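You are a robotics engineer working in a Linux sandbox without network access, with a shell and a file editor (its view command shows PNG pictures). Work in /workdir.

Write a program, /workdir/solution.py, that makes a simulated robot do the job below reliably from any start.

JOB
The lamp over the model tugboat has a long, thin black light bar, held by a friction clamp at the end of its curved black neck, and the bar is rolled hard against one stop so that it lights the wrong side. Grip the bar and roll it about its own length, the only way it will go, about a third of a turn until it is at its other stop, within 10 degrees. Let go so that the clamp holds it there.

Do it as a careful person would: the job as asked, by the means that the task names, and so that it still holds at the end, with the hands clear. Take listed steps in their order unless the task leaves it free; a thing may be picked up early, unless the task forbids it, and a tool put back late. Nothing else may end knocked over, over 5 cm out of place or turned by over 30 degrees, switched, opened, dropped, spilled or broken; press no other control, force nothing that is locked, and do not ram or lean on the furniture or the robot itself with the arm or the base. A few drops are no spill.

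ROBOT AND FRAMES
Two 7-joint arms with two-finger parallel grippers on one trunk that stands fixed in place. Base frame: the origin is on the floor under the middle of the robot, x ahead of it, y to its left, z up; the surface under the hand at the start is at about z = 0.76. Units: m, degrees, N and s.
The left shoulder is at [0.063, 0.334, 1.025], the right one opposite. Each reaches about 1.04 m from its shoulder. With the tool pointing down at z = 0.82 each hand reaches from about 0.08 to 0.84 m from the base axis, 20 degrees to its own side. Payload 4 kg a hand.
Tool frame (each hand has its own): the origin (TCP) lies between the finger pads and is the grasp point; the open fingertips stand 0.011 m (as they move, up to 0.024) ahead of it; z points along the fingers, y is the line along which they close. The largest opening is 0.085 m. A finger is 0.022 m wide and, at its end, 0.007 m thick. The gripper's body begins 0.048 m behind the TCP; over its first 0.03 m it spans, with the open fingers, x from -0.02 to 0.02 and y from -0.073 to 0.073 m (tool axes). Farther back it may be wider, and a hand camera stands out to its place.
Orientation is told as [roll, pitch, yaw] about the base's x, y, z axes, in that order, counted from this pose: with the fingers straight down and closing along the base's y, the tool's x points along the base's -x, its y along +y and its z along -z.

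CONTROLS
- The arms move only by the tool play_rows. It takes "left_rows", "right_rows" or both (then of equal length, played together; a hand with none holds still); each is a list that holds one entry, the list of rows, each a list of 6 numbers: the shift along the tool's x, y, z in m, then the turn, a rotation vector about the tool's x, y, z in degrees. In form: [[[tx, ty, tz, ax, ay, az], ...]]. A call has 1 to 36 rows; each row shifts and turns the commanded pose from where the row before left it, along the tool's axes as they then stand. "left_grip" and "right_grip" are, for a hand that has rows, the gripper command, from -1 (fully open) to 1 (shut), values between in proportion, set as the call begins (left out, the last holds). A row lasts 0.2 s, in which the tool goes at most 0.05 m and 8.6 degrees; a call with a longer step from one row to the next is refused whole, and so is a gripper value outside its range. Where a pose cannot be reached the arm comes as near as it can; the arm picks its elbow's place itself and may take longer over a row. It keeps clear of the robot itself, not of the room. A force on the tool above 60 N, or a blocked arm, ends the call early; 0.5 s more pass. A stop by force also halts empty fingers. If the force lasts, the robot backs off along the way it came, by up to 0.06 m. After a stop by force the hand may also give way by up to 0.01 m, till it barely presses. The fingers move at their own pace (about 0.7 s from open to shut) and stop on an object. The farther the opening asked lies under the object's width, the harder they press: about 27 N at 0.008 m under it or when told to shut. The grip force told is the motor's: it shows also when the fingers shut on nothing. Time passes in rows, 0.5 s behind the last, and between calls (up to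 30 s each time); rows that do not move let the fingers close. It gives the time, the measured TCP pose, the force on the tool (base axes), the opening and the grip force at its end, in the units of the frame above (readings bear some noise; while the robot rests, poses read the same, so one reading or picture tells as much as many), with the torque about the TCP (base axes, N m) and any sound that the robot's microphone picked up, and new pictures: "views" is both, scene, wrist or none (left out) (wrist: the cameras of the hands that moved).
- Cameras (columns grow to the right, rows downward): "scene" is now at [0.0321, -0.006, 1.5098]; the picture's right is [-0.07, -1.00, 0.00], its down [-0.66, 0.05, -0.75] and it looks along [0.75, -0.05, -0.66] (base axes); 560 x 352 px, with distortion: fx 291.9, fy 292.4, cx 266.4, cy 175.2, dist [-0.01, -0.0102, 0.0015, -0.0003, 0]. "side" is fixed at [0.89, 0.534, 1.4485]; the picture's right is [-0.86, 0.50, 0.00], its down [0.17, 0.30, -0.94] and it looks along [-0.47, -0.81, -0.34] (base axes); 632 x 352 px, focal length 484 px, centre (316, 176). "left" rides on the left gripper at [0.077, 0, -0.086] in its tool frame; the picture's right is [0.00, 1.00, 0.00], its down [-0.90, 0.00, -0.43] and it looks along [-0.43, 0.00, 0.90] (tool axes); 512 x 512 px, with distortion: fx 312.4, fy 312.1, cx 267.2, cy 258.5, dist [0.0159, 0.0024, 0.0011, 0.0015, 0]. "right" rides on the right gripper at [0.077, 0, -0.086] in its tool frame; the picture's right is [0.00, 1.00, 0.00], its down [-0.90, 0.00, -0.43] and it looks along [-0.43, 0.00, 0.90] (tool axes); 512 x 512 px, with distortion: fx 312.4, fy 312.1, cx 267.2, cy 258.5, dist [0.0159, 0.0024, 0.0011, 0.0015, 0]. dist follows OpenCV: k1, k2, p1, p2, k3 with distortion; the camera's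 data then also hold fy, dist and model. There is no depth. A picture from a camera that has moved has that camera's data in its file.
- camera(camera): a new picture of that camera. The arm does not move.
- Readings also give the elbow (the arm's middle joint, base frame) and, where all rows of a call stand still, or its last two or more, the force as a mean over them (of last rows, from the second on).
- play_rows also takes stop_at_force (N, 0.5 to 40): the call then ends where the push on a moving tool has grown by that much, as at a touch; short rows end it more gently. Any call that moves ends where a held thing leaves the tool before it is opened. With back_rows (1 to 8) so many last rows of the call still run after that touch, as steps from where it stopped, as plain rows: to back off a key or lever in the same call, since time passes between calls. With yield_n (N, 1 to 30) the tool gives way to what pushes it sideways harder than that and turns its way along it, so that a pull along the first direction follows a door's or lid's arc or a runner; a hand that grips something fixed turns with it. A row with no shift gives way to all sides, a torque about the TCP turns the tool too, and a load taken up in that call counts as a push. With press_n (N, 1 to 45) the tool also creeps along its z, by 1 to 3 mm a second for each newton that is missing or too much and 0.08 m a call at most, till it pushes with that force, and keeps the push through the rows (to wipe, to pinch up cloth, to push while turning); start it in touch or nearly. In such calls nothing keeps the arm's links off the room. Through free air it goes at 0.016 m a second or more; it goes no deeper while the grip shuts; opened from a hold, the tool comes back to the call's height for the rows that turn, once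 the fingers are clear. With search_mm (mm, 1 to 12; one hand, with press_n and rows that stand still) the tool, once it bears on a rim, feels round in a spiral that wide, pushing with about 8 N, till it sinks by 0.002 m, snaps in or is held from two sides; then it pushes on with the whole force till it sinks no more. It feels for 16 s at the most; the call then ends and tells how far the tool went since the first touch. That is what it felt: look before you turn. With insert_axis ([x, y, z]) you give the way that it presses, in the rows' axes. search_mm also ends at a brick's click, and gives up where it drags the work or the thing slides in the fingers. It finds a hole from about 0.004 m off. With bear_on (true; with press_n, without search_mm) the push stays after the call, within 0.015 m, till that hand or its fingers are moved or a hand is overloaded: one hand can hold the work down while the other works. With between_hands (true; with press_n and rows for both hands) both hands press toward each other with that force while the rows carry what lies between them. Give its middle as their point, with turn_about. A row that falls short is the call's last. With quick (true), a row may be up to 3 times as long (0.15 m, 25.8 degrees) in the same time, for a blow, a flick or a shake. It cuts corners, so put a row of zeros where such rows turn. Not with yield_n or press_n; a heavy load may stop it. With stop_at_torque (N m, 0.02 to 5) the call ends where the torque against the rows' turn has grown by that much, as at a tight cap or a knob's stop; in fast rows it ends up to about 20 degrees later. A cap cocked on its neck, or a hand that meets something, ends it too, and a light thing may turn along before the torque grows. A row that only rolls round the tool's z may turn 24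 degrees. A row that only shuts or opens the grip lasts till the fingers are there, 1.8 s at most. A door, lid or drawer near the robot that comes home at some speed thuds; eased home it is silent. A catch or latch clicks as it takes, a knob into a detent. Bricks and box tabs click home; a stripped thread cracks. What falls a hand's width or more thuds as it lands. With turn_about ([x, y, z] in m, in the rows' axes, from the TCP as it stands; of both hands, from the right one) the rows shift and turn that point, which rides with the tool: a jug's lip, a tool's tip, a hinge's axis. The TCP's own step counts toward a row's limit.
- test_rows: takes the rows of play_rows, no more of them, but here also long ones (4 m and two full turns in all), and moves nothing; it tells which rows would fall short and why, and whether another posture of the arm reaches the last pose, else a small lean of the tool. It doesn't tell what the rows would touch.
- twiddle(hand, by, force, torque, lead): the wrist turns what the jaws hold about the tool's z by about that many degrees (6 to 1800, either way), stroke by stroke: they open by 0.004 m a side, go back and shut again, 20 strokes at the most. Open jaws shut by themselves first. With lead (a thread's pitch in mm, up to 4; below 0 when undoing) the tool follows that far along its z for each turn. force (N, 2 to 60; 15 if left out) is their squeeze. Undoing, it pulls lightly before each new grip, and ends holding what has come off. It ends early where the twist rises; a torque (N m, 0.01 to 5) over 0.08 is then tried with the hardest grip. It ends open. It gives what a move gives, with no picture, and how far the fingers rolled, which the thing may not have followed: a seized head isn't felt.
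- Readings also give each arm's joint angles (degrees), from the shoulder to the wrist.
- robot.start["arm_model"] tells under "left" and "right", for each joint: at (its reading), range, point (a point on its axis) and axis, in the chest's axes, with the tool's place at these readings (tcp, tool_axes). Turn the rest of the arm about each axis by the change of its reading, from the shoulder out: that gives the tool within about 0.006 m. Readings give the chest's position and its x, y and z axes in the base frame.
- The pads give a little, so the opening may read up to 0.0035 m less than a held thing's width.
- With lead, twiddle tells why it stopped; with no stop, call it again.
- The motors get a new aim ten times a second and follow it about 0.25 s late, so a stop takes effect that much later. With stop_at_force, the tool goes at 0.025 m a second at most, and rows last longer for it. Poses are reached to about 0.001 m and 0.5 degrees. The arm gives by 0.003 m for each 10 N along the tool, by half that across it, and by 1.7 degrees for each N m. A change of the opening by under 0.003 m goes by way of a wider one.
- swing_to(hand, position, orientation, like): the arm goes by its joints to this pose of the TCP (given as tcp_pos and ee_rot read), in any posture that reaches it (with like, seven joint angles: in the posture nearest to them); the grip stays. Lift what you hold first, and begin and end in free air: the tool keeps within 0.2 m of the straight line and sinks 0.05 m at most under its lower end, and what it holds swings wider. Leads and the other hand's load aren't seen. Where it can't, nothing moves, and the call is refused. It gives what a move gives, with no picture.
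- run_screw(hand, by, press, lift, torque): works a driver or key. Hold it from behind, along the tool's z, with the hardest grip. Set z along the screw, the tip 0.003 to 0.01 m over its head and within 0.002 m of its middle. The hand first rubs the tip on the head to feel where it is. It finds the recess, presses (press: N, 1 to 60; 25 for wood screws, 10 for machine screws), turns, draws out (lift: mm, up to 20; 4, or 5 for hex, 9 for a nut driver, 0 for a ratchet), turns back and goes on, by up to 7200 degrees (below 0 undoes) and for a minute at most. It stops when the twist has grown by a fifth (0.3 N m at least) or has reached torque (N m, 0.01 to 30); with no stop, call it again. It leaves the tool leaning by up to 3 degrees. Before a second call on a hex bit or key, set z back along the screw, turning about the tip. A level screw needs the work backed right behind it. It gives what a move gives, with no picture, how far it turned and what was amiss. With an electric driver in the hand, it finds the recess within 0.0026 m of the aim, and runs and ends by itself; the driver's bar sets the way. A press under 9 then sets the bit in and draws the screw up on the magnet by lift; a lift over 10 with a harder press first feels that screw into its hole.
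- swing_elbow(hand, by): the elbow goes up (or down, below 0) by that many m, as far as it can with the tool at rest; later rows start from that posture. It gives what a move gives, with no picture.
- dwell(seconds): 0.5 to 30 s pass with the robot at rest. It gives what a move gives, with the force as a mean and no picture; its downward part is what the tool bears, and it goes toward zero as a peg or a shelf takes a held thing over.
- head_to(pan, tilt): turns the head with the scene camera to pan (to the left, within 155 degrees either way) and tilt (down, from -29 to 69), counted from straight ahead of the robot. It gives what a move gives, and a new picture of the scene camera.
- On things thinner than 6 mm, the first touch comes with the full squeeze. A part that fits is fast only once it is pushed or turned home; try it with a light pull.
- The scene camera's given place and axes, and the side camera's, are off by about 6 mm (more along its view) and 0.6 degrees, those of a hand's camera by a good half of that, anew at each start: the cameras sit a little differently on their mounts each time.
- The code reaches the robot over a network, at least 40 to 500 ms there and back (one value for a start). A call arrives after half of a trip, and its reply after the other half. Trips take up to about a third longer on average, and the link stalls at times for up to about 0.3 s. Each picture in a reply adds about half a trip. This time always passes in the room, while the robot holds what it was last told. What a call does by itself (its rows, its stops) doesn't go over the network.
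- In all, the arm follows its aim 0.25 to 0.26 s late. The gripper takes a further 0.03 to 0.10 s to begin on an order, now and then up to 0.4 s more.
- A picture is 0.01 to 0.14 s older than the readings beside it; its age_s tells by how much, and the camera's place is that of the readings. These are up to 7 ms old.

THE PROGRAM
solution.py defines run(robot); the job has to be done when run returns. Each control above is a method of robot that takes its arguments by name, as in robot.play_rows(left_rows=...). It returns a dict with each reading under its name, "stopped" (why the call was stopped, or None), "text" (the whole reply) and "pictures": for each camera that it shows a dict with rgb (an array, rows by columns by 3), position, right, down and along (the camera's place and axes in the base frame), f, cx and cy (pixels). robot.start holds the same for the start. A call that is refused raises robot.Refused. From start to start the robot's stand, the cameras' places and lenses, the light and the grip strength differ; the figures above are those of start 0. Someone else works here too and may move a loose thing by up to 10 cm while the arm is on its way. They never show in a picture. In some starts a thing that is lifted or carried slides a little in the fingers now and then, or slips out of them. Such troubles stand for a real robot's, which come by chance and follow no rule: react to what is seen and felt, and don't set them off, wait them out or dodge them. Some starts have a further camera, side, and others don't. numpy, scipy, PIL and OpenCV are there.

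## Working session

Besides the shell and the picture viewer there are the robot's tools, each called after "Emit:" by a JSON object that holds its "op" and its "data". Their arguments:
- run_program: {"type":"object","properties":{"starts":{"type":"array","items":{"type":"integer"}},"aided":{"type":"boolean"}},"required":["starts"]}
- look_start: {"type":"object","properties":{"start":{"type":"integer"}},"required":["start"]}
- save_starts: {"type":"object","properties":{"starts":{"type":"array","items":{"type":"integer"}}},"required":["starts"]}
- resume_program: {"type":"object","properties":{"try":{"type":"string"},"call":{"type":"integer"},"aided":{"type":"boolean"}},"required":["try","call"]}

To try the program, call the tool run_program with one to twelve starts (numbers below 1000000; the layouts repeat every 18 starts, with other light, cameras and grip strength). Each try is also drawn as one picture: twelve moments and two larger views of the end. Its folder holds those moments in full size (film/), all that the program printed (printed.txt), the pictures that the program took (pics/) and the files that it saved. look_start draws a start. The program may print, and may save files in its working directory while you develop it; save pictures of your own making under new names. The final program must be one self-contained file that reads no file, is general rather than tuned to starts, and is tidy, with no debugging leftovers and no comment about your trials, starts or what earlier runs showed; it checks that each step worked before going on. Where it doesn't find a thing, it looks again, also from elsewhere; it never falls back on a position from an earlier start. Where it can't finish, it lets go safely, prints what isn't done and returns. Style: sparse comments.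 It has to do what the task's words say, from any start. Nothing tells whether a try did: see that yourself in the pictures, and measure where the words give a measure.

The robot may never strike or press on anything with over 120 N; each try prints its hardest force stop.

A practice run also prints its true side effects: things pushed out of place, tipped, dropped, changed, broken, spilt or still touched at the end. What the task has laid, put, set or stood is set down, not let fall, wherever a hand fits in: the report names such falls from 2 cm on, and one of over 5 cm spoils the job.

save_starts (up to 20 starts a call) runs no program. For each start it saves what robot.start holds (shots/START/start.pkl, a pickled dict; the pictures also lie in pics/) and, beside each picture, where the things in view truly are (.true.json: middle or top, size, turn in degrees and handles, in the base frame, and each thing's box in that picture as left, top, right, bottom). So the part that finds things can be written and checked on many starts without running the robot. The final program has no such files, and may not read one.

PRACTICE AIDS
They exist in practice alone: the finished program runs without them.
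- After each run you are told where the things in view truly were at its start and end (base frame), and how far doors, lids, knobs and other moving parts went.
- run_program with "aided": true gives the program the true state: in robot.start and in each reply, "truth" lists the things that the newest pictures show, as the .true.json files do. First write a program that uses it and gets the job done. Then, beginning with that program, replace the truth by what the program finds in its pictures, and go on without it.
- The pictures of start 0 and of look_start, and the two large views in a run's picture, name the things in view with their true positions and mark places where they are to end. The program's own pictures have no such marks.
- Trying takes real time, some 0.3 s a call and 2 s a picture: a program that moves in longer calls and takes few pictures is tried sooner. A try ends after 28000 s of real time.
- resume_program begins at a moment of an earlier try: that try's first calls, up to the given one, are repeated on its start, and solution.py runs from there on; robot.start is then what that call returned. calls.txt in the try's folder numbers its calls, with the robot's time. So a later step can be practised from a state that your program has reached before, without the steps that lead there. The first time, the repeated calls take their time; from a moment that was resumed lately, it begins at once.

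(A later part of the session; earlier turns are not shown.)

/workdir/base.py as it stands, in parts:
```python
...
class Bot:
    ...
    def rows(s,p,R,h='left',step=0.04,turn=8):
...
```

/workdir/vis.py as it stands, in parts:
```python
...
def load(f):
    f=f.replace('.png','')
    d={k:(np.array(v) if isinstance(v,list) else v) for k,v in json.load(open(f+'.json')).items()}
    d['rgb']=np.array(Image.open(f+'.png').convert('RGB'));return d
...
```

View /workdir/m1.png

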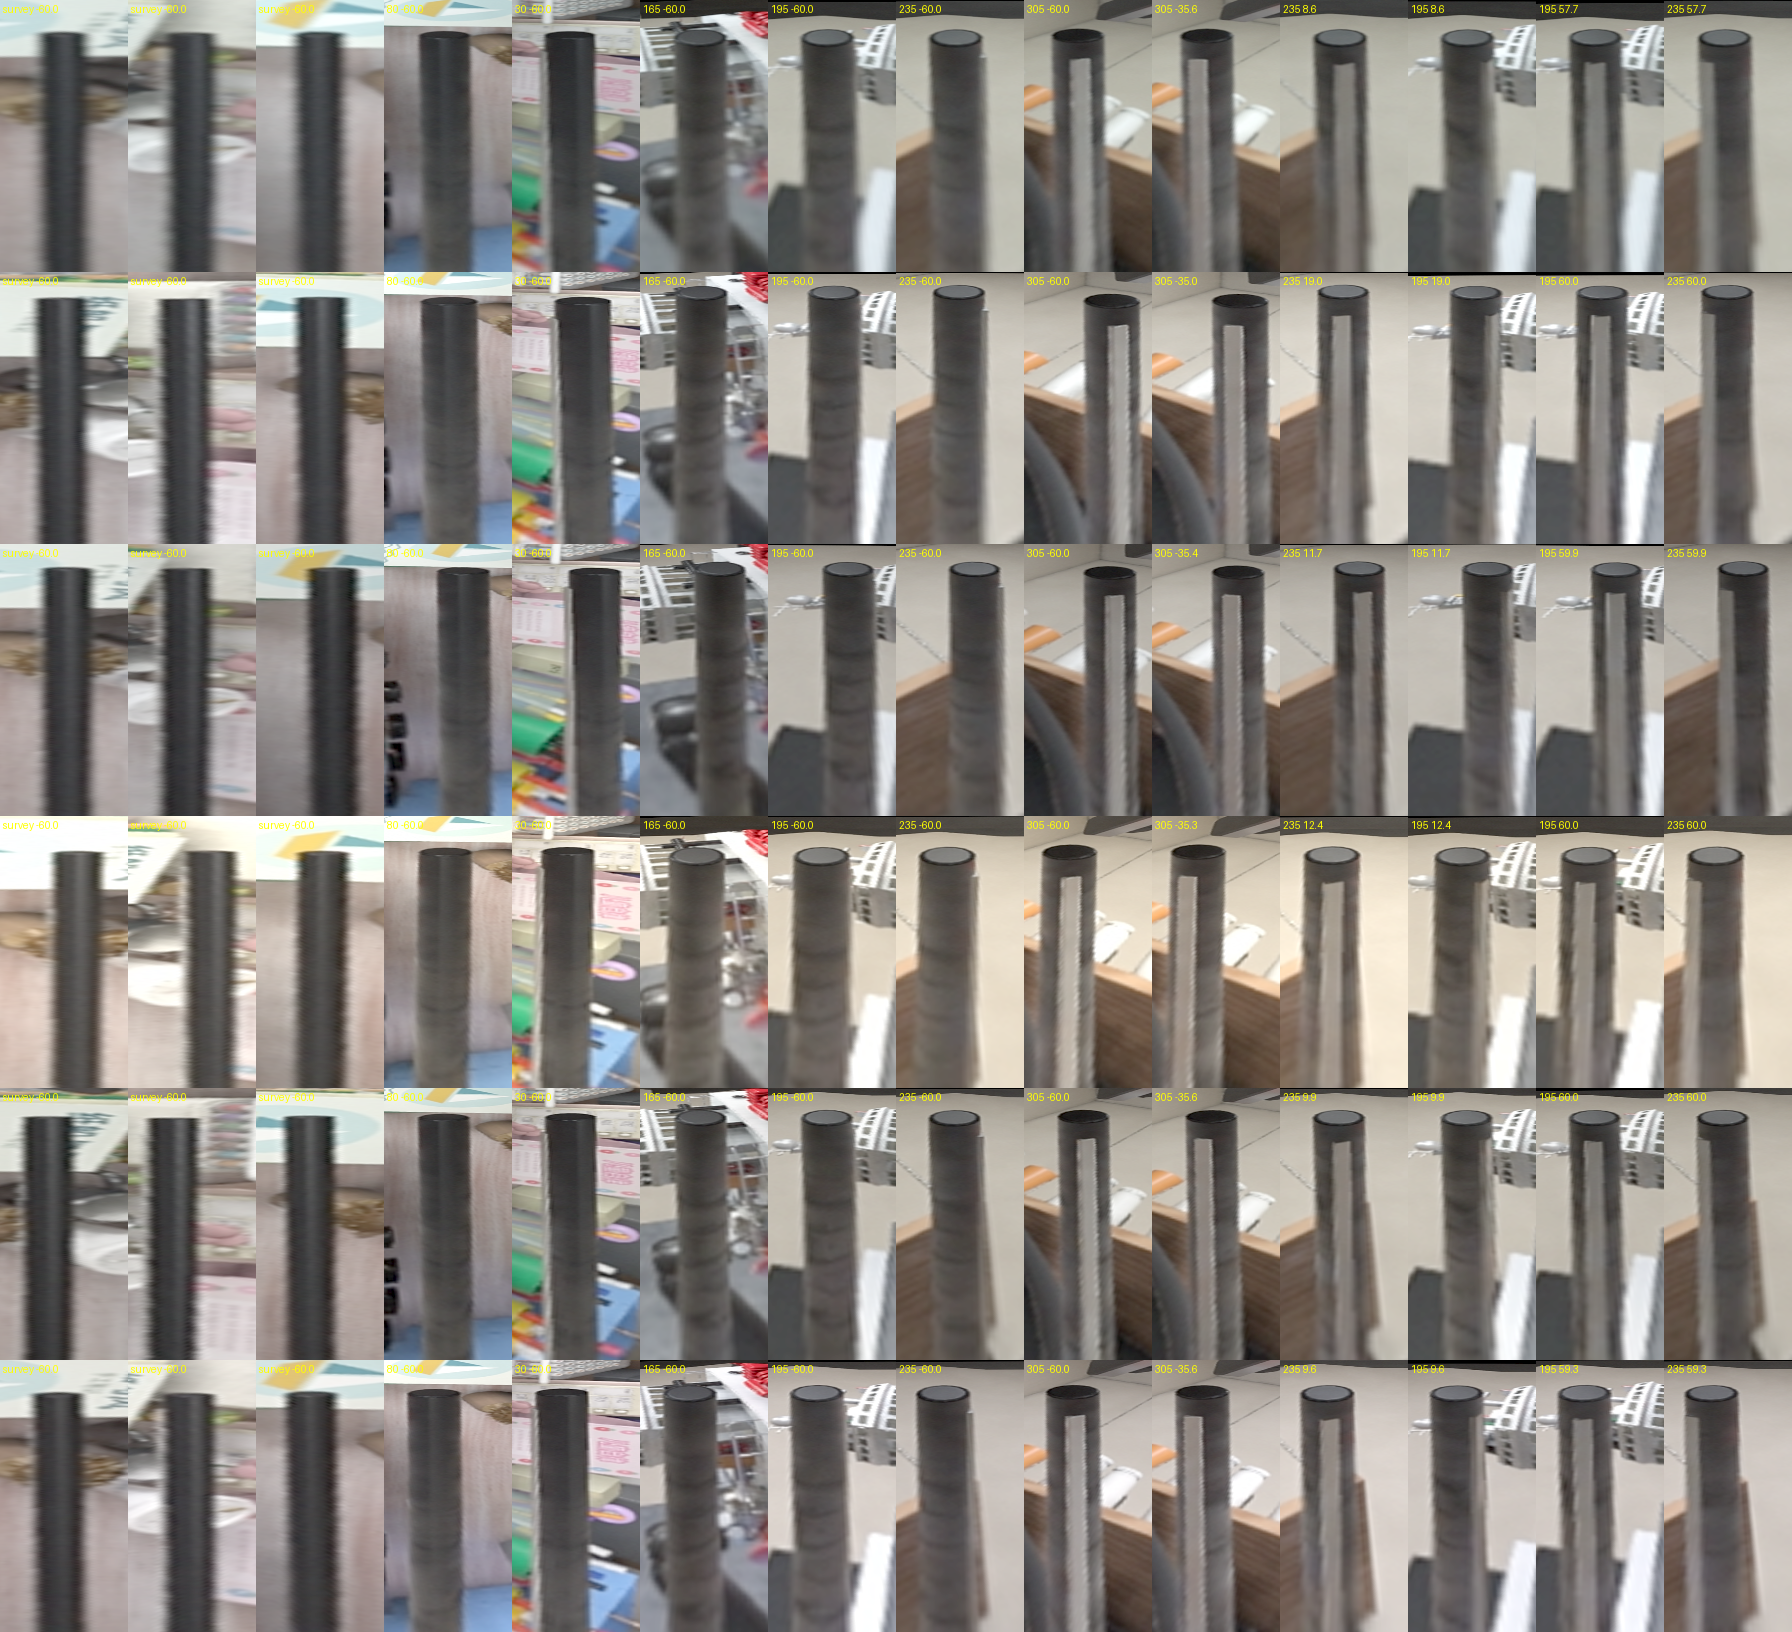

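```bash
cd /workdir; cat > solution.py <<'E'
"""Roll the lamp's light bar from one stop to the other with the left hand.

The hand camera finds the bar and its free end. The hand grips that end at a slant and
rolls it in strokes; after each stroke the camera reads the roll off the pale light strip.

A bearing is an angle round the bar in degrees: 0 faces the robot, 90 is up, 270 is down.
"""
import cv2
import numpy as np
from scipy.ndimage import gaussian_filter1d
from scipy.optimize import least_squares
from scipy.spatial.transform import Rotation

UP = np.array([0.0, 0.0, 1.0])
TOOL_DOWN = np.diag([-1.0, 1.0, -1.0])
STILL = [[0.0] * 6]
ELBOW_UP = [-40, 30, -45, 80, -20, 50, 70]

TRAVEL = 120.0
LONGEST_STROKE = 55.0
TRIAL_STROKE = 22.0
PROBE_STROKE = 12.0
WRIST_LOW, WRIST_HIGH = 5.0, 60.0
GRIP_LEAN = 28.0
GRIP_DEPTH = 0.022
STAND_OFF = 0.05
STRIP_HALF_ANGLE = 21.0

SURVEY_PLACES = np.array([[0.59, 0.33, 1.40], [0.49, 0.29, 1.34], [0.69, 0.33, 1.38]])
SURVEY_AIM = np.array([0.80, 0.05, 0.95])
# For each new search: a shift of the camera's places and a shift of its aim.
SURVEY_SHIFTS = [
    ([0, 0, 0], [0, 0, 0]),
    ([-0.02, -0.12, 0.02], [-0.05, -0.22, 0]),
    ([-0.03, 0.10, 0.02], [0.02, 0.20, 0]),
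    ([-0.06, -0.03, 0.04], [-0.12, -0.03, 0]),
]

# Camera's bearing: wrist's bearing, tool's lean, camera's distance from the axis, TCP's from the end.
STATIONS = {
    85: (50, 28, 0.105, 0.055),
    45: (40, 28, 0.110, 0.050),
    165: (8, 22, 0.088, 0.040),
    195: (15, 22, 0.088, 0.035),
    235: (40, 23, 0.083, 0.038),
    305: (10, 28, 0.080, 0.050),
}


class Setback(Exception):
    """A step failed; backing off and looking again may help."""


class Stuck(Exception):
    """The bar cannot be rolled any farther without forcing it."""


def unit(v):
    return np.asarray(v, float) / np.linalg.norm(v)


def wrap(degrees):
    return (degrees + 180.0) % 360.0 - 180.0


def turn(vector):
    return Rotation.from_rotvec(vector, degrees=True).as_matrix()


def tool_frame(z, x):
    x = unit(x - z * (x @ z))
    return np.column_stack([x, np.cross(z, x), z])


class Bar:
    """The bar's free end, the direction from there toward the clamp, and its radius."""

    def __init__(self, end, axis, radius=None):
        self.end, self.axis, self.radius = np.asarray(end, float), unit(axis), radius
        self.front = unit(np.cross(self.axis, UP))
        self.top = np.cross(self.front, self.axis)

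    def at(self, s):
        return self.end + np.multiply.outer(s, self.axis)

    def outward(self, bearing):
        return self.front * np.cos(np.radians(bearing)) + self.top * np.sin(np.radians(bearing))

    def bearing(self, point):
        d = point - self.end
        return np.degrees(np.arctan2(d @ self.top, d @ self.front)) % 360

    def distance(self, point):
        return np.linalg.norm(np.cross(point - self.end, self.axis), axis=-1)

    def across(self, shot):
        return self.outward(self.bearing(shot.position) + 90)

    def slant(self, wrist, lean):
        return self.axis * np.cos(np.radians(lean)) - self.outward(wrist) * np.sin(np.radians(lean))

    def grip_frame(self, wrist):
        return tool_frame(self.slant(wrist, GRIP_LEAN), -self.outward(wrist))


class Shot:
    """A picture of the hand camera, whose pose can be corrected for the mount's error."""

    def __init__(self, picture):
        rgb = np.asarray(picture["rgb"], np.float32)
        self.grey = 0.5 * (rgb.max(axis=2) + rgb.mean(axis=2))
        self.focal = (picture["f"], picture.get("fy", picture["f"]))
        self.centre = (picture["cx"], picture["cy"])
        self.dist = picture.get("dist", np.zeros(5))
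        self.told_position = np.asarray(picture["position"], float)
        self.told_axes = np.column_stack([picture[k] for k in ("right", "down", "along")])
        self.position, self.axes = self.told_position, self.told_axes

    def correct(self, mount):
        self.position = self.told_position + self.told_axes @ mount[:3]
        self.axes = self.told_axes @ turn(mount[3:])
        return self

    def local(self, points):
        return (points - self.position) @ self.axes

    def sample(self, points, image=None):
        """The image's values at a two-dimensional array of points; NaN outside the picture."""
        x, y, z = np.moveaxis(self.local(points), -1, 0)
        x, y = (np.clip(c / np.maximum(z, 1e-3), -2, 2) for c in (x, y))
        k1, k2, p1, p2, k3 = self.dist
        r = x * x + y * y
        gain = 1 + r * (k1 + r * (k2 + r * k3))
        u = self.centre[0] + self.focal[0] * (x * gain + 2 * p1 * x * y + p2 * (r + 2 * x * x))
        v = self.centre[1] + self.focal[1] * (y * gain + 2 * p2 * x * y + p1 * (r + 2 * y * y))
        return cv2.remap(self.grey if image is None else image, u.astype(np.float32),
                         v.astype(np.float32), cv2.INTER_LINEAR, borderValue=float("nan"))

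    def unwarp(self, bar, s, w, offset=0.0):
        """The picture in the bar's own measures: rows at s along it, columns at w across it."""
        sideways = np.reshape(offset, (-1, 1)) + w
        return self.sample(bar.at(s)[:, None] + sideways[..., None] * bar.across(self))


def thin_dark(shot):
    level = np.log(cv2.GaussianBlur(shot.grey, (0, 0), 1.0) + 10)
    disc = cv2.getStructuringElement(cv2.MORPH_ELLIPSE, (21, 21))
    return cv2.morphologyEx(level, cv2.MORPH_BLACKHAT, disc)


def longest_run(values, gap):
    values = np.sort(values)
    return max(np.split(values, np.flatnonzero(np.diff(values) > gap) + 1), key=np.ptp)


def find_rod(shots):
    """The longest level line in space that looks thin and dark in all the pictures."""
    maps = [thin_dark(shot) for shot in shots]
    x, z = np.meshgrid(np.arange(0.45, 1.05, 0.004), np.arange(0.90, 1.25, 0.004))
    pitch = 0.01
    points = []
    for y in np.arange(-0.8, 0.55, pitch):
        plane = np.dstack([x, np.full_like(x, y), z])
        dark = [shot.sample(plane, m) > 0.55 for shot, m in zip(shots, maps)]
        points.append(plane[np.all(dark, axis=0)])
    filled = [p for p in points if len(p)]
    if len(filled) < 25:
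        raise Setback("no thin black bar is in view")
    points = np.concatenate(filled)
    random = np.random.default_rng(0)
    best, most = None, 0
    for _ in range(4000):
        a, b = (filled[i][random.integers(len(filled[i]))]
                for i in np.sort(random.integers(len(filled), size=2)))
        d = a - b
        if d[1] > -0.12 or abs(d[0]) > -0.7 * d[1] or abs(d[2]) > -0.2 * d[1]:
            continue
        line = Bar(b, d)
        count = len(longest_run(np.unique(points[line.distance(points) < 0.005, 1]), 2.5 * pitch))
        if count > most:
            best, most = line, count
    if most * pitch < 0.3:
        raise Setback("no long black bar is in view")
    near = points[best.distance(points) < 0.012]
    run = longest_run(near[:, 1], 3.5 * pitch)
    near = near[(near[:, 1] >= run[0]) & (near[:, 1] <= run[-1])]
    slope, base = np.polyfit(near[:, 1], near, 1)
    return Bar(base + slope * run[-1], -slope)


def outline(shot, bar, first, last, leeway, skew):
    """Fit the bar's two edges between two lengths: its offsets there and its radius, or None."""
    step = 0.0001
    s = np.linspace(first, last, 60)
    shifts = np.arange(-round(leeway / step), round(leeway / step) + 1)
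    radii = np.arange(40, 100) if bar.radius is None else round(bar.radius / step) + np.arange(-6, 7)
    middle = shifts[-1] + radii[-1] + 20
    w = np.arange(-middle, middle + 1) * step
    left, right = middle + shifts[:, None] - radii, middle + shifts[:, None] + radii
    ramp = np.linspace(-1, 1, len(s))
    fits = []
    for tilt in np.arange(-skew, skew + step, 2 * step):
        band = shot.unwarp(bar, s, w, tilt * ramp)
        band = band[np.isfinite(band).all(axis=1)]
        if len(band) < len(s) // 2:
            continue
        rise = gaussian_filter1d(band.mean(axis=0), 3, order=1)
        falling, rising = np.maximum(-rise[left], 0), np.maximum(rise[right], 0)
        score = np.sqrt(falling * rising)
        i, j = np.unravel_index(score.argmax(), score.shape)
        inside = band[:, left[i, j]:right[i, j]].mean()
        fits.append((score[i, j], inside, shifts[i], tilt, radii[j]))
    if not fits:
        return None
    score, inside, shift, tilt, radius = max(fits)
    if score < 0.012 * (inside + 10) or abs(shift) == shifts[-1]:
        return None
    return shift * step - tilt, shift * step + tilt, radius * step


def free_end(shot, bar, offset, leeway):
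    """How far along the bar its end shows in the picture, or None."""
    step, span = 0.0005, 12
    s = np.arange(-leeway, leeway + 0.03, step)
    line = shot.unwarp(bar, s, np.linspace(-0.002, 0.002, 5), offset).mean(axis=1)
    black = np.median(line[s > leeway])
    lit = np.flatnonzero(line > 1.8 * black + 10)
    if not len(lit) or s[lit[-1]] > leeway or lit[-1] < span:
        return None
    edge = slice(lit[-1] - span, lit[-1] + span)
    if not np.isfinite(line[edge]).all():
        return None
    tip = s[edge][np.gradient(line[edge]).argmin()]
    # Seen aslant, the rim of the end face reaches past its middle.
    slant = abs((shot.position - bar.at(tip)) @ bar.axis) / (bar.distance(shot.position) + bar.radius)
    return tip + bar.radius * slant


class Sightings:
    """Rays to the bar's axis and end, from which the bar and the camera's mount are solved."""

    def __init__(self, bar):
        self.bar, self.mount = bar, np.zeros(6)
        self.shots, self.axis_rays, self.end_rays = [], [], []

    def add(self, shot, first, last, leeway, skew, end_leeway=None):
        bar = self.bar
        found = outline(shot.correct(self.mount), bar, first, last, leeway, skew)
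        if found is None:
            return None
        near, far, radius = found
        self.shots.append(shot)
        for s, offset in ((first, near), (last, far)):
            self.axis_rays.append((shot, shot.local(bar.at(s) + offset * bar.across(shot))))
        if end_leeway:
            s = free_end(shot, Bar(bar.end, bar.axis, radius), near, end_leeway)
            if s is not None:
                self.end_rays.append((shot, shot.local(bar.at(s) + near * bar.across(shot))))
        return radius

    def solve(self, radius):
        """Refit; returns the rays' typical miss of the axis, in pixel-sized angles."""
        guess, pixel = self.bar, 0.003

        def unpack(v):
            axis = guess.axis + 0.01 * (v[3] * guess.front + v[4] * guess.top)
            return Bar(guess.end + 0.005 * v[:3], axis, radius), np.r_[0.004 * v[5:8], 0.4 * v[8:]]

        def misses(v):
            bar, mount = unpack(v)
            for shot in self.shots:
                shot.correct(mount)
            sideways = [unit(shot.axes @ ray) @ bar.across(shot) / (0.35 * pixel)
                        for shot, ray in self.axis_rays]
            lengthways = [np.cross(unit(shot.axes @ ray), unit(bar.end - shot.position))
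                          @ bar.across(shot) / pixel for shot, ray in self.end_rays]
            return np.r_[sideways, lengthways, 0.05 * v[:5], 0.7 * v[5:]]

        v = least_squares(misses, np.zeros(11), loss="soft_l1").x
        self.bar, self.mount = unpack(v)
        return 0.35 * np.percentile(np.abs(misses(v)[:len(self.axis_rays)]), 75)


def sight_from_afar(shots):
    sightings = Sightings(find_rod(shots))
    radii = [sightings.add(shot, 0.02, 0.36, 0.012, 0.005, end_leeway=0.05) for shot in shots]
    if None in radii or len(sightings.end_rays) < 2:
        raise Setback("the bar's free end does not show clearly")
    if sightings.solve(np.median(radii)) > 1.5:
        raise Setback("the pictures disagree about the bar")
    return sightings


def sight_from_close(sightings, shots):
    radii = []
    for shot in shots:
        from_above = sightings.bar.bearing(shot.position) < 120
        radius = sightings.add(shot, 0.008, 0.10, 0.016, 0.002, end_leeway=0.025 if from_above else None)
        if radius is not None:
            radii.append(radius)
            sightings.solve(np.median(radii))
    if len(radii) < 4 or sightings.solve(np.median(radii)) > 1.2:
        raise Setback("the close pictures do not pin the bar down")


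def strip_bearing(shot, bar):
    """The light strip's bearing and its angle off the line of sight, or None."""
    found = outline(shot, bar, 0.005, 0.016, 0.002, 0.0)
    if found is None:
        return None
    w = np.linspace(-1.2, 1.2, 145)
    band = shot.unwarp(bar, np.linspace(0.028, 0.075, 40), w * bar.radius, found[0])
    if not np.isfinite(band).all():
        return None
    profile = band.mean(axis=0)
    rise = gaussian_filter1d(profile, 3, order=1)
    angles = np.arange(-38, 38.1, 0.25)
    closeness = bar.radius / bar.distance(shot.position)

    def at(values, beside):
        a = np.radians(angles + beside)
        return np.interp(np.sin(a) / (1 - closeness * np.cos(a)), w, values)

    score = np.maximum(at(rise, -STRIP_HALF_ANGLE), 0) * np.maximum(-at(rise, STRIP_HALF_ANGLE), 0)
    i = score.argmax()
    flank = at(profile, -np.sign(angles[i] + 0.1) * (STRIP_HALF_ANGLE + 12))[i]
    if i in (0, len(angles) - 1) or at(profile, 0)[i] < 1.3 * flank + 5 or np.sqrt(score[i]) < 0.02 * flank:
        return None
    return (bar.bearing(shot.position) + angles[i]) % 360, abs(angles[i])


class Hand:
    """The left arm, moved by poses in the base frame."""

    def __init__(self, robot):
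        self.robot, self.reading = robot, robot.start
        shot = Shot(robot.start["pictures"]["left"])
        self.camera_place = self.frame.T @ (shot.position - self.position)
        self.camera_axes = self.frame.T @ shot.axes

    @property
    def position(self):
        return np.array(self.reading["left_tcp_pos"], float)

    @property
    def frame(self):
        return Rotation.from_euler("xyz", self.reading["left_ee_rot"], degrees=True).as_matrix() @ TOOL_DOWN

    @property
    def force(self):
        return np.array(self.reading.get("left_mean force", self.reading["left_ft_force"]), float)

    @property
    def gap(self):
        return self.reading["left_finger_gap"]

    def play(self, rows, **options):
        for i in range(0, len(rows), 36):
            self.reading = self.robot.play_rows(left_rows=[rows[i:i + 36]], **options)
            if self.reading["stopped"]:
                raise Setback(f"the arm was stopped ({self.reading['stopped']})")

    def rows_to(self, position, frame, step):
        here, shift = self.frame, position - self.position
        normal = np.cross(here[:, 2], frame[:, 2])
        tilt = np.degrees(np.arctan2(np.linalg.norm(normal), here[:, 2] @ frame[:, 2]))
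        swing = normal * tilt / max(np.linalg.norm(normal), 1e-9)
        rest = (turn(swing) @ here).T @ frame
        roll = np.degrees(np.arctan2(rest[1, 0], rest[0, 0]))
        if abs(roll) > 90:
            # Go round the way that keeps the last joint within its range.
            joint = self.reading["left_joint angles"][6]
            roll = wrap(joint + roll) - joint
        count = int(max(np.linalg.norm(shift) / step, np.hypot(tilt, roll) / 8)) + 1
        frames = [turn(swing * f) @ here @ turn(UP * roll * f) for f in np.linspace(0, 1, count + 1)]
        return [np.r_[a.T @ shift / count, Rotation.from_matrix(a.T @ b).as_rotvec(degrees=True)].tolist()
                for a, b in zip(frames, frames[1:])]

    def go(self, position, frame=None, within=0.02, step=0.03, **options):
        frame = self.frame if frame is None else frame
        for _ in range(3):
            self.play(self.rows_to(position, frame, step) + STILL, **options)
            askew = np.degrees(Rotation.from_matrix(self.frame.T @ frame).magnitude())
            if np.linalg.norm(self.position - position) < within and askew < 1 + 300 * within:
                return
        raise Setback("the arm does not reach a pose that it needs")

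    def swing(self, position, frame):
        angles = Rotation.from_matrix(frame @ TOOL_DOWN).as_euler("xyz", degrees=True)
        try:
            self.reading = self.robot.swing_to(hand="left", position=position.tolist(),
                                               orientation=angles.tolist(), like=ELBOW_UP)
        except self.robot.Refused:
            self.go(position, frame)
        if self.reading["stopped"]:
            raise Setback(f"the arm was stopped ({self.reading['stopped']})")

    def keep_elbow_above(self, height):
        lack = height - self.reading["left_elbow"][2]
        if lack > 0:
            self.reading = self.robot.swing_elbow(hand="left", by=float(lack + 0.08))

    def shut(self):
        self.play(STILL * 7, left_grip=1)

    def open(self):
        for _ in range(3):
            if self.gap > 0.075:
                return
            self.reading = self.robot.play_rows(left_rows=[STILL * 5], left_grip=-1)
        raise Setback("the fingers do not open")

    def aimed(self, place, target):
        """The tool's pose that puts the upright camera at a place, looking at a target."""
        along = unit(target - place)
        right = unit(np.cross(along, UP))
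        axes = np.column_stack([right, np.cross(along, right), along]) @ self.camera_axes.T
        frame = tool_frame(unit(axes[:, 2]), axes[:, 0])
        return place - frame @ self.camera_place, frame

    def shoot(self):
        self.play(STILL, views="wrist")
        return Shot(self.reading["pictures"]["left"])


class Job:
    def __init__(self, robot):
        self.hand = Hand(robot)
        self.bar = self.mount = None
        self.near_bar = False
        self.outset = self.strip = None
        self.way = 0
        self.reversed = False

    @property
    def rolled(self):
        return 0.0 if self.outset is None else self.way * wrap(self.strip - self.outset)

    def locate(self, shift, aim_shift):
        hand = self.hand
        hand.open()
        poses = [hand.aimed(place + shift, SURVEY_AIM + aim_shift) for place in SURVEY_PLACES]
        hand.swing(*poses[0])
        shots = []
        for pose in poses:
            hand.go(*pose, within=0.04)
            shots.append(hand.shoot())
        sightings = sight_from_afar(shots)
        self.bar = sightings.bar

        position, frame = self.station(next(iter(STATIONS)))
        self.near_bar = True
        hand.go(position + 0.10 * UP + 0.05 * self.bar.front, frame, within=0.04)
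        hand.go(position, frame, stop_at_force=10)
        shots = [self.shoot_from(bearing) for bearing in STATIONS]
        sight_from_close(sightings, shots)
        self.bar, self.mount = sightings.bar, sightings.mount

        seen = [strip_bearing(shot.correct(self.mount), self.bar) for shot in shots]
        seen = [s for s in seen if s]
        if not seen:
            raise Setback("the bar's light strip does not show")
        self.strip = min(seen, key=lambda s: s[1])[0]
        if self.outset is None:
            # A lamp's light swings through straight down, so that way is tried first.
            self.outset = self.strip
            self.way = 1 if wrap(270 - self.strip) > 0 else -1

    def station(self, bearing):
        wrist, lean, distance, stand_off = STATIONS[bearing]
        bar = self.bar
        frame = tool_frame(bar.slant(wrist, lean), bar.outward(bearing))
        offset = distance * bar.outward(bearing) - frame @ self.hand.camera_place
        return bar.at(-stand_off) + offset - bar.axis * (offset @ bar.axis), frame

    def shoot_from(self, bearing):
        self.hand.keep_elbow_above(self.bar.end[2] - 0.02)
        self.hand.go(*self.station(bearing))
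        return self.hand.shoot()

    def read_strip(self, expected):
        for bearing in sorted(STATIONS, key=lambda b: abs(wrap(b - expected)))[:4]:
            seen = strip_bearing(self.shoot_from(bearing).correct(self.mount), self.bar)
            if seen:
                self.strip = seen[0]
                return
        raise Setback("the light strip is lost from sight")

    def relieve(self):
        """Give way until the closed hand hardly loads the lamp."""
        hand = self.hand
        for _ in range(6):
            force = hand.force
            if np.linalg.norm(force) < 8:
                return
            shift = hand.frame.T @ unit(force) * min(0.00012 * np.linalg.norm(force), 0.002)
            hand.play([shift.tolist() + [0.0] * 3] + STILL * 3)
        raise Setback("the grip strains the lamp")

    def stroke(self, sweep):
        hand, bar = self.hand, self.bar
        frame = bar.grip_frame((WRIST_LOW + WRIST_HIGH - self.way * sweep) / 2)
        hand.go(bar.at(-STAND_OFF), frame, within=0.008)
        hand.go(bar.at(GRIP_DEPTH), frame, within=0.0025, step=0.005, stop_at_force=8)
        hand.shut()
        parts = int(np.ceil(sweep / 20))
        for part in range(parts + 1):
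            if abs(hand.gap - 2 * bar.radius) > 0.005:
                raise Setback("the fingers do not hold the bar")
            self.relieve()
            if part < parts:
                roll = -self.way * sweep / (5 * parts) * (frame.T @ bar.axis)
                hand.play([[0.0] * 3 + roll.tolist()] * 5 + STILL * 3)
        self.let_go()

    def roll(self):
        """Stroke by stroke, until the bar has come its way and a further stroke moves it no more."""
        idle, farthest = 0, self.rolled
        for _ in range(12):
            begun = self.rolled > 6
            sweep = np.clip(TRAVEL + 6 - self.rolled, PROBE_STROKE, LONGEST_STROKE)
            if idle or not begun:
                sweep = TRIAL_STROKE
            expected = min(self.rolled + sweep, max(TRAVEL, self.rolled))
            self.stroke(sweep)
            self.read_strip(self.outset + self.way * expected)
            print(f"Stroke of {sweep:.0f} degrees: the bar has rolled {self.rolled:.1f} degrees in all.")
            gain, farthest = self.rolled - farthest, max(farthest, self.rolled)
            idle = 0 if gain > 3 else idle + 1
            if abs(gain) <= 3 and self.rolled > TRAVEL - (6 if idle < 3 else 25):
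                return
            if idle and farthest < 6 and not self.reversed:
                self.way, self.reversed = -self.way, True
                idle, farthest = 0, self.rolled
            elif idle > 3 or (idle and farthest < 6):
                raise Stuck("the bar does not follow the fingers")
        raise Stuck("the bar does not settle at its stop")

    def let_go(self):
        hand, bar = self.hand, self.bar
        hand.open()
        depth = (hand.position - bar.at(-STAND_OFF)) @ bar.axis
        if depth > 0.005:
            hand.go(hand.position - depth * bar.axis, step=0.015)

    def withdraw(self):
        if self.near_bar:
            self.let_go()
            away = self.hand.position + 0.16 * self.bar.front
            away[2] = max(away[2], self.bar.end[2] + 0.2)
            self.hand.go(away, within=0.05)
            self.near_bar = False


def run(robot):
    job = Job(robot)
    done = stuck = False
    for shift, aim_shift in SURVEY_SHIFTS:
        try:
            job.locate(shift, aim_shift)
            job.roll()
            done = True
        except (Setback, Stuck, robot.Refused) as trouble:
            stuck = isinstance(trouble, Stuck)
            print(f"Backing off: {trouble}.")
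        try:
            job.withdraw()
        except (Setback, robot.Refused) as trouble:
            stuck = True
            print(f"Not done: the hand is not clear of the lamp: {trouble}.")
        if done or stuck:
            break
    if done:
        print(f"Done: the bar rolled {job.rolled:.0f} degrees and rests at its other stop.")
    else:
        print(f"Not done: the bar was not seen at its other stop; it rolled {job.rolled:.0f} degrees.")
E
cat > offline.py <<'E'
import pickle,sys,time,glob
import numpy as np
from solution import *
np.set_printoptions(suppress=True,linewidth=200)
D=[]
for d in sorted(glob.glob('runs/007*')):
    L=pickle.load(open(d+'/log.pkl','rb'))
    a=unit([0,-1,0.022]);E=L[0]['c']-0.48*a
    def err(b): return np.round((b.end-E)*1000,1),np.round(np.degrees(b.axis-a)[[0,2]],2),b.radius and round(b.radius*1000,2)
    S=[Shot(l['pic']) for l in L]
    t=time.time();b=find_rod(S[:3]);print(d,'rod',*err(b),round(time.time()-t,1))
    s=sight_from_afar(S[:3]);print('   far',*err(s.bar),len(s.end_rays))
    sight_from_close(s,S[3:9]);print('   near',*err(s.bar),np.round(s.mount[:3]*1000,1),np.round(s.mount[3:],2),len(s.shots),len(s.end_rays),round(s.solve(s.bar.radius),2))
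    o=[]
    for l,sh in zip(L[3:],S[3:]):
        r=strip_bearing(sh.correct(s.mount),s.bar);f=outline(sh,s.bar,0.005,0.016,0.002,0)
        o.append('%s:%s(%s)'%(l['tag'],r and round(r[0]+l['now']+60,1),f and round(f[0]*1000,1)))
    print('   ',*o)
E
python3 offline.py
```

```text
runs/007_start0 rod [-4.1  1.1  7.9] [ 0.79 -1.47] None 0.6
   far [-0.7 -1.9  0.7] [ 0.07 -0.13] 5.8 3
   near [-0.4 -0.4 -0.1] [-0.02 -0.06] 6.4 [-1.7  2.5 -3.7] [0.23 0.17 0.09] 9 5 0.28
    80:None(-0.1) 30:None(-0.2) 165:None(-0.8) 195:None(0.1) 235:None(-0.2) 305:311.9(0.0) 305:310.7(0.2) 235:312.3(-0.1) 195:None(0.0) 195:311.0(-0.1) 235:None(0.1)
runs/007_start1 rod [-1.5  1.1  0.3] [ 0.96 -1.15] None 1.0
   far [ 1.8  6.5 -3.1] [0.12 0.09] 6.4 3
   near [ 0.9 -0.5  0.4] [0.01 0.15] 6.9 [ 0.9 -4.1 11.4] [0.13 0.07 0.08] 9 5 0.31
    80:None(-0.1) 30:None(-0.3) 165:None(0.0) 195:None(0.0) 235:None(-0.5) 305:312.2(0.0) 305:311.6(0.1) 235:310.7(-0.4) 195:306.4(0.5) 195:310.8(0.0) 235:None(-0.4)
runs/007_start11 rod [ 4.1  1.1 -6.9] [ 0.58 -1.15] None 0.8
   far [ 1.7  5.5 -4.2] [ 0.17 -0.3 ] 6.4 3
   near [0.1 1.6 0.4] [0.08 0.14] 6.75 [ 3.7 -3.9  0.8] [ 0.2   0.25 -0.17] 9 5 0.17
    80:None(-0.2) 30:None(-0.2) 165:None(-0.7) 195:None(0.1) 235:None(-0.5) 305:312.1(0.0) 305:311.1(0.1) 235:312.6(-0.4) 195:None(-0.2) 195:310.9(0.0) 235:None(-0.2)
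runs/007_start5 rod [-1.   1.1  9. ] [ 0.24 -0.54] None 0.6
   far [ 0.1 -0.5  3.4] [-0.2  -0.03] 6.2 3
   near [0.9 1.7 0.1] [0.04 0.11] 6.55 [-2.2  3.4 -2.2] [-0.34 -0.09 -0.24] 9 5 0.14
    80:None(-0.1) 30:None(-0.2) 165:None(-0.4) 195:None(0.0) 235:None(-0.3) 305:311.4(0.1) 305:309.7(0.3) 235:311.8(-0.1) 195:None(0.1) 195:309.6(-0.2) 235:None(-0.2)
runs/007_start7 rod [-2.7  1.1 -3.4] [ 0.79 -1.18] None 1.2
   far [-0.2  3.1 -5.2] [ 0.16 -0.15] 6.3 3
   near [-0.1  2.4 -0.2] [-0.07 -0.1 ] 6.7 [-1.7 -1.5 -2.6] [0.35 0.2  0.24] 9 5 0.11
    80:None(0.0) 30:None(-0.2) 165:None(-0.2) 195:None(-0.1) 235:None(-0.2) 305:311.6(0.0) 305:310.4(0.0) 235:310.7(-0.1) 195:None(-0.2) 195:310.4(-0.1) 235:None(-0.2)
runs/007_start9 rod [-5.7  1.1  7.7] [ 0.88 -1.35] None 0.6
   far [-0.7 -0.4  1.8] [ 0.25 -0.16] 6.3 3
   near [-0.   0.3  0.3] [-0.07  0.  ] 6.65 [-4.5 -0.5 -2.6] [-0.12  0.27  0.03] 9 5 0.24
    80:None(-0.2) 30:None(-0.1) 165:None(-0.1) 195:None(0.2) 235:None(-0.4) 305:311.7(0.1) 305:309.6(0.5) 235:311.6(-0.4) 195:None(0.2) 195:310.8(0.1) 235:None(-0.2)
```

Emit:
{"op": "run_program", "data": {"starts": [18,19,20]}}

```text
start 18: the program ran to its end; ended at 139 s after 61 calls; force stops 0; side effects: none; picture: runs/008_start18/film.png
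truly, at the start (base frame, m): lamp bar middle [0.75, -0.341, 1.046], turned to -60.0 degrees (shut -60.0, open 60.0); radar scanner middle [0.6, -0.122, 1.074], turned to 0.0 degrees (shut 0.0, open 360.0); deckhouse middle [0.6, -0.249, 1.022], turned -90.0 degrees; tyre fender middle [0.486, -0.139, 0.892], turned to -0.0 degrees (shut 0.0, open 70.0); tyre fender middle [0.473, -0.234, 0.887], turned to -0.0 degrees (shut 0.0, open 70.0); tyre fender middle [0.5, -0.065, 0.899], turned to -0.0 degrees (shut 0.0, open 70.0); anchor windlass drum middle [0.6, -0.032, 0.951], turned to 0.0 degrees (shut 0.0, open 360.0); tyre fender middle [0.465, -0.337, 0.89], turned to -0.0 degrees (shut 0.0, open 70.0); tyre fender middle [0.463, -0.426, 0.898], turned to -0.0 degrees (shut 0.0, open 70.0)
truly, at the end (base frame, m): lamp bar middle [0.75, -0.341, 1.046], turned to 60.0 degrees (shut -60.0, open 60.0); radar scanner middle [0.6, -0.122, 1.074], turned to 0.0 degrees (shut 0.0, open 360.0); deckhouse middle [0.6, -0.249, 1.022], turned -90.0 degrees; tyre fender middle [0.486, -0.139, 0.892], turned to -0.0 degrees (shut 0.0, open 70.0); tyre fender middle [0.473, -0.234, 0.887], turned to -0.0 degrees (shut 0.0, open 70.0); tyre fender middle [0.5, -0.065, 0.899], turned to -0.0 degrees (shut 0.0, open 70.0); anchor windlass drum middle [0.6, -0.032, 0.951], turned to 0.0 degrees (shut 0.0, open 360.0); tyre fender middle [0.465, -0.337, 0.89], turned to -0.0 degrees (shut 0.0, open 70.0); tyre fender middle [0.463, -0.426, 0.898], turned to -0.0 degrees (shut 0.0, open 70.0); tyre fender middle [0.7, -0.065, 0.899], turned to -0.0 degrees (shut 0.0, open 70.0)
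truly, parts that move: lamp bar turns from -60 (shut) to 60 (open) degrees: -60 at the start, -60 to 60 on the way, 60 at the end; radar scanner turns from 0 (shut) to 360 (open) degrees: 0 at the start, 0 to 0 on the way, 0 at the end; tyre fender turns from 0 (shut) to 70 (open) degrees: -0 at the start, -0 to -0 on the way, -0 at the end; tyre fender turns from 0 (shut) to 70 (open) degrees: -0 at the start, -0 to -0 on the way, -0 at the end; tyre fender turns from 0 (shut) to 70 (open) degrees: -0 at the start, -0 to -0 on the way, -0 at the end; anchor windlass drum turns from 0 (shut) to 360 (open) degrees: 0 at the start, 0 to 0 on the way, 0 at the end; tyre fender turns from 0 (shut) to 70 (open) degrees: -0 at the start, -0 to -0 on the way, -0 at the end; tyre fender turns from 0 (shut) to 70 (open) degrees: -0 at the start, -0 to -0 on the way, -0 at the end
Stroke of 22 degrees: the bar has rolled 22.8 degrees in all.
Stroke of 55 degrees: the bar has rolled 65.2 degrees in all.
Stroke of 55 degrees: the bar has rolled 121.4 degrees in all.
Stroke of 12 degrees: the bar has rolled 120.4 degrees in all.
Done: the bar rolled 120 degrees and rests at its other stop.

start 19: the program ran to its end; ended at 139 s after 60 calls; force stops 0; side effects: none; picture: runs/008_start19/film.png
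truly, at the start (base frame, m): lamp bar middle [0.8, -0.241, 1.046], turned to -60.0 degrees (shut -60.0, open 60.0); radar scanner middle [0.65, -0.022, 1.074], turned to 0.0 degrees (shut 0.0, open 360.0); tyre fender middle [0.523, -0.134, 0.887], turned to -0.0 degrees (shut 0.0, open 70.0); deckhouse middle [0.65, -0.149, 1.022], turned -90.0 degrees; tyre fender middle [0.515, -0.237, 0.89], turned to -0.0 degrees (shut 0.0, open 70.0); tyre fender middle [0.55, 0.035, 0.899], turned to -0.0 degrees (shut 0.0, open 70.0); tyre fender middle [0.536, -0.039, 0.892], turned to -0.0 degrees (shut 0.0, open 70.0); tyre fender middle [0.512, -0.326, 0.898], turned to -0.0 degrees (shut 0.0, open 70.0); anchor windlass drum middle [0.65, 0.068, 0.951], turned to 0.0 degrees (shut 0.0, open 360.0); tyre fender middle [0.513, -0.419, 0.899], turned to -0.0 degrees (shut 0.0, open 70.0)
truly, at the end (base frame, m): lamp bar middle [0.8, -0.241, 1.046], turned to 60.0 degrees (shut -60.0, open 60.0); radar scanner middle [0.65, -0.022, 1.074], turned to 0.0 degrees (shut 0.0, open 360.0); anchor windlass drum middle [0.65, 0.068, 0.951], turned to 0.0 degrees (shut 0.0, open 360.0); tyre fender middle [0.523, -0.134, 0.887], turned to -0.0 degrees (shut 0.0, open 70.0); deckhouse middle [0.65, -0.149, 1.022], turned -90.0 degrees; tyre fender middle [0.515, -0.237, 0.89], turned to -0.0 degrees (shut 0.0, open 70.0); tyre fender middle [0.536, -0.039, 0.892], turned to -0.0 degrees (shut 0.0, open 70.0); tyre fender middle [0.512, -0.326, 0.898], turned to -0.0 degrees (shut 0.0, open 70.0); tyre fender middle [0.55, 0.035, 0.899], turned to -0.0 degrees (shut 0.0, open 70.0); tyre fender middle [0.75, 0.035, 0.899], turned to -0.0 degrees (shut 0.0, open 70.0); tyre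 fender middle [0.513, -0.419, 0.899], turned to -0.0 degrees (shut 0.0, open 70.0)
truly, parts that move: lamp bar turns from -60 (shut) to 60 (open) degrees: -60 at the start, -60 to 60 on the way, 60 at the end; radar scanner turns from 0 (shut) to 360 (open) degrees: 0 at the start, 0 to 0 on the way, 0 at the end; tyre fender turns from 0 (shut) to 70 (open) degrees: -0 at the start, -0 to -0 on the way, -0 at the end; tyre fender turns from 0 (shut) to 70 (open) degrees: -0 at the start, -0 to -0 on the way, -0 at the end; tyre fender turns from 0 (shut) to 70 (open) degrees: -0 at the start, -0 to -0 on the way, -0 at the end; tyre fender turns from 0 (shut) to 70 (open) degrees: -0 at the start, -0 to -0 on the way, -0 at the end; tyre fender turns from 0 (shut) to 70 (open) degrees: -0 at the start, -0 to -0 on the way, -0 at the end; anchor windlass drum turns from 0 (shut) to 360 (open) degrees: 0 at the start, 0 to 0 on the way, 0 at the end
Stroke of 22 degrees: the bar has rolled 22.8 degrees in all.
Stroke of 55 degrees: the bar has rolled 70.0 degrees in all.
Stroke of 55 degrees: the bar has rolled 123.8 degrees in all.
Stroke of 12 degrees: the bar has rolled 121.5 degrees in all.
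Done: the bar rolled 122 degrees and rests at its other stop.

start 20: the program ran to its end; ended at 148 s after 61 calls; force stops 0; side effects: none; picture: runs/008_start20/film.png
truly, at the start (base frame, m): lamp bar middle [0.75, -0.291, 1.046], turned to -60.0 degrees (shut -60.0, open 60.0); radar scanner middle [0.6, -0.072, 1.074], turned to 0.0 degrees (shut 0.0, open 360.0); deckhouse middle [0.6, -0.199, 1.022], turned -90.0 degrees; tyre fender middle [0.486, -0.089, 0.892], turned to -0.0 degrees (shut 0.0, open 70.0); tyre fender middle [0.473, -0.184, 0.887], turned to -0.0 degrees (shut 0.0, open 70.0); tyre fender middle [0.5, -0.015, 0.899], turned to -0.0 degrees (shut 0.0, open 70.0); tyre fender middle [0.465, -0.287, 0.89], turned to -0.0 degrees (shut 0.0, open 70.0); anchor windlass drum middle [0.6, 0.018, 0.951], turned to 0.0 degrees (shut 0.0, open 360.0); tyre fender middle [0.462, -0.376, 0.898], turned to -0.0 degrees (shut 0.0, open 70.0); clipper lever middle [0.437, -0.128, 0.766], turned to -0.0 degrees (shut 0.0, open 30.0); cutter handle middle [0.409, -0.065, 0.765], turned to -0.0 degrees (shut 0.0, open 19.0)
truly, at the end (base frame, m): lamp bar middle [0.75, -0.291, 1.046], turned to 60.0 degrees (shut -60.0, open 60.0); radar scanner middle [0.6, -0.072, 1.074], turned to 0.0 degrees (shut 0.0, open 360.0); deckhouse middle [0.6, -0.199, 1.022], turned -90.0 degrees; tyre fender middle [0.486, -0.089, 0.892], turned to -0.0 degrees (shut 0.0, open 70.0); tyre fender middle [0.473, -0.184, 0.887], turned to -0.0 degrees (shut 0.0, open 70.0); tyre fender middle [0.5, -0.015, 0.899], turned to -0.0 degrees (shut 0.0, open 70.0); anchor windlass drum middle [0.6, 0.018, 0.951], turned to 0.0 degrees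 (shut 0.0, open 360.0); tyre fender middle [0.465, -0.287, 0.89], turned to -0.0 degrees (shut 0.0, open 70.0); tyre fender middle [0.462, -0.376, 0.898], turned to -0.0 degrees (shut 0.0, open 70.0); clipper lever middle [0.437, -0.128, 0.766], turned to -0.0 degrees (shut 0.0, open 30.0); cutter handle middle [0.409, -0.065, 0.765], turned to -0.0 degrees (shut 0.0, open 19.0)
truly, parts that move: lamp bar turns from -60 (shut) to 60 (open) degrees: -60 at the start, -60 to 60 on the way, 60 at the end; radar scanner turns from 0 (shut) to 360 (open) degrees: 0 at the start, 0 to 0 on the way, 0 at the end; tyre fender turns from 0 (shut) to 70 (open) degrees: -0 at the start, -0 to -0 on the way, -0 at the end; tyre fender turns from 0 (shut) to 70 (open) degrees: -0 at the start, -0 to -0 on the way, -0 at the end; tyre fender turns from 0 (shut) to 70 (open) degrees: -0 at the start, -0 to -0 on the way, -0 at the end; tyre fender turns from 0 (shut) to 70 (open) degrees: -0 at the start, -0 to -0 on the way, -0 at the end; anchor windlass drum turns from 0 (shut) to 360 (open) degrees: 0 at the start, 0 to 0 on the way, 0 at the end; tyre fender turns from 0 (shut) to 70 (open) degrees: -0 at the start, -0 to -0 on the way, -0 at the end
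Stroke of 22 degrees: the bar has rolled 22.3 degrees in all.
Stroke of 55 degrees: the bar has rolled 72.4 degrees in all.
Stroke of 54 degrees: the bar has rolled 121.7 degrees in all.
Stroke of 12 degrees: the bar has rolled 120.3 degrees in all.
Done: the bar rolled 120 degrees and rests at its other stop.
```

```bash
cd /workdir; cp solution.py v1.py; diff solution.py runs/008_start19/solution.py && echo same; ls runs; cat runs/008_start19/calls.txt | tr '\n' ';' | sed 's/play_rows/p/g'
```

```text
same
002_start8
003_start1
004_start0
005_start0
006_start4
007_start0
007_start1
007_start11
007_start5
007_start7
007_start9
008_start18
008_start19
008_start20
1 4.8 s swing_to;2 6.0 s p;3 6.9 s p;4 9.3 s p;5 10.3 s p;6 13.1 s p;7 14.1 s p;8 17.4 s p;9 22.9 s p;10 24.1 s p;11 25.0 s p;12 27.3 s p;13 28.2 s p;14 32.5 s p;15 33.5 s p;16 35.3 s p;17 36.3 s p;18 38.6 s p;19 39.5 s p;20 42.4 s p;21 43.4 s p;22 47.1 s p;23 51.1 s p;24 54.1 s p;25 57.2 s p;26 59.6 s p;27 63.2 s p;28 65.1 s p;29 68.7 s p;30 69.7 s p;31 72.5 s p;32 76.5 s p;33 79.4 s p;34 81.8 s p;35 84.1 s p;36 86.5 s p;37 88.8 s p;38 90.8 s p;39 93.1 s p;40 94.1 s p;41 95.6 s p;42 99.5 s p;43 102.3 s p;44 104.7 s p;45 107.0 s p;46 109.4 s p;47 111.7 s p;48 113.7 s p;49 115.1 s p;50 116.1 s p;51 118.0 s p;52 122.1 s p;53 125.0 s p;54 127.4 s p;55 129.8 s p;56 131.7 s p;57 133.1 s p;58 134.1 s p;59 135.6 s p;60 138.3 s p;
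```

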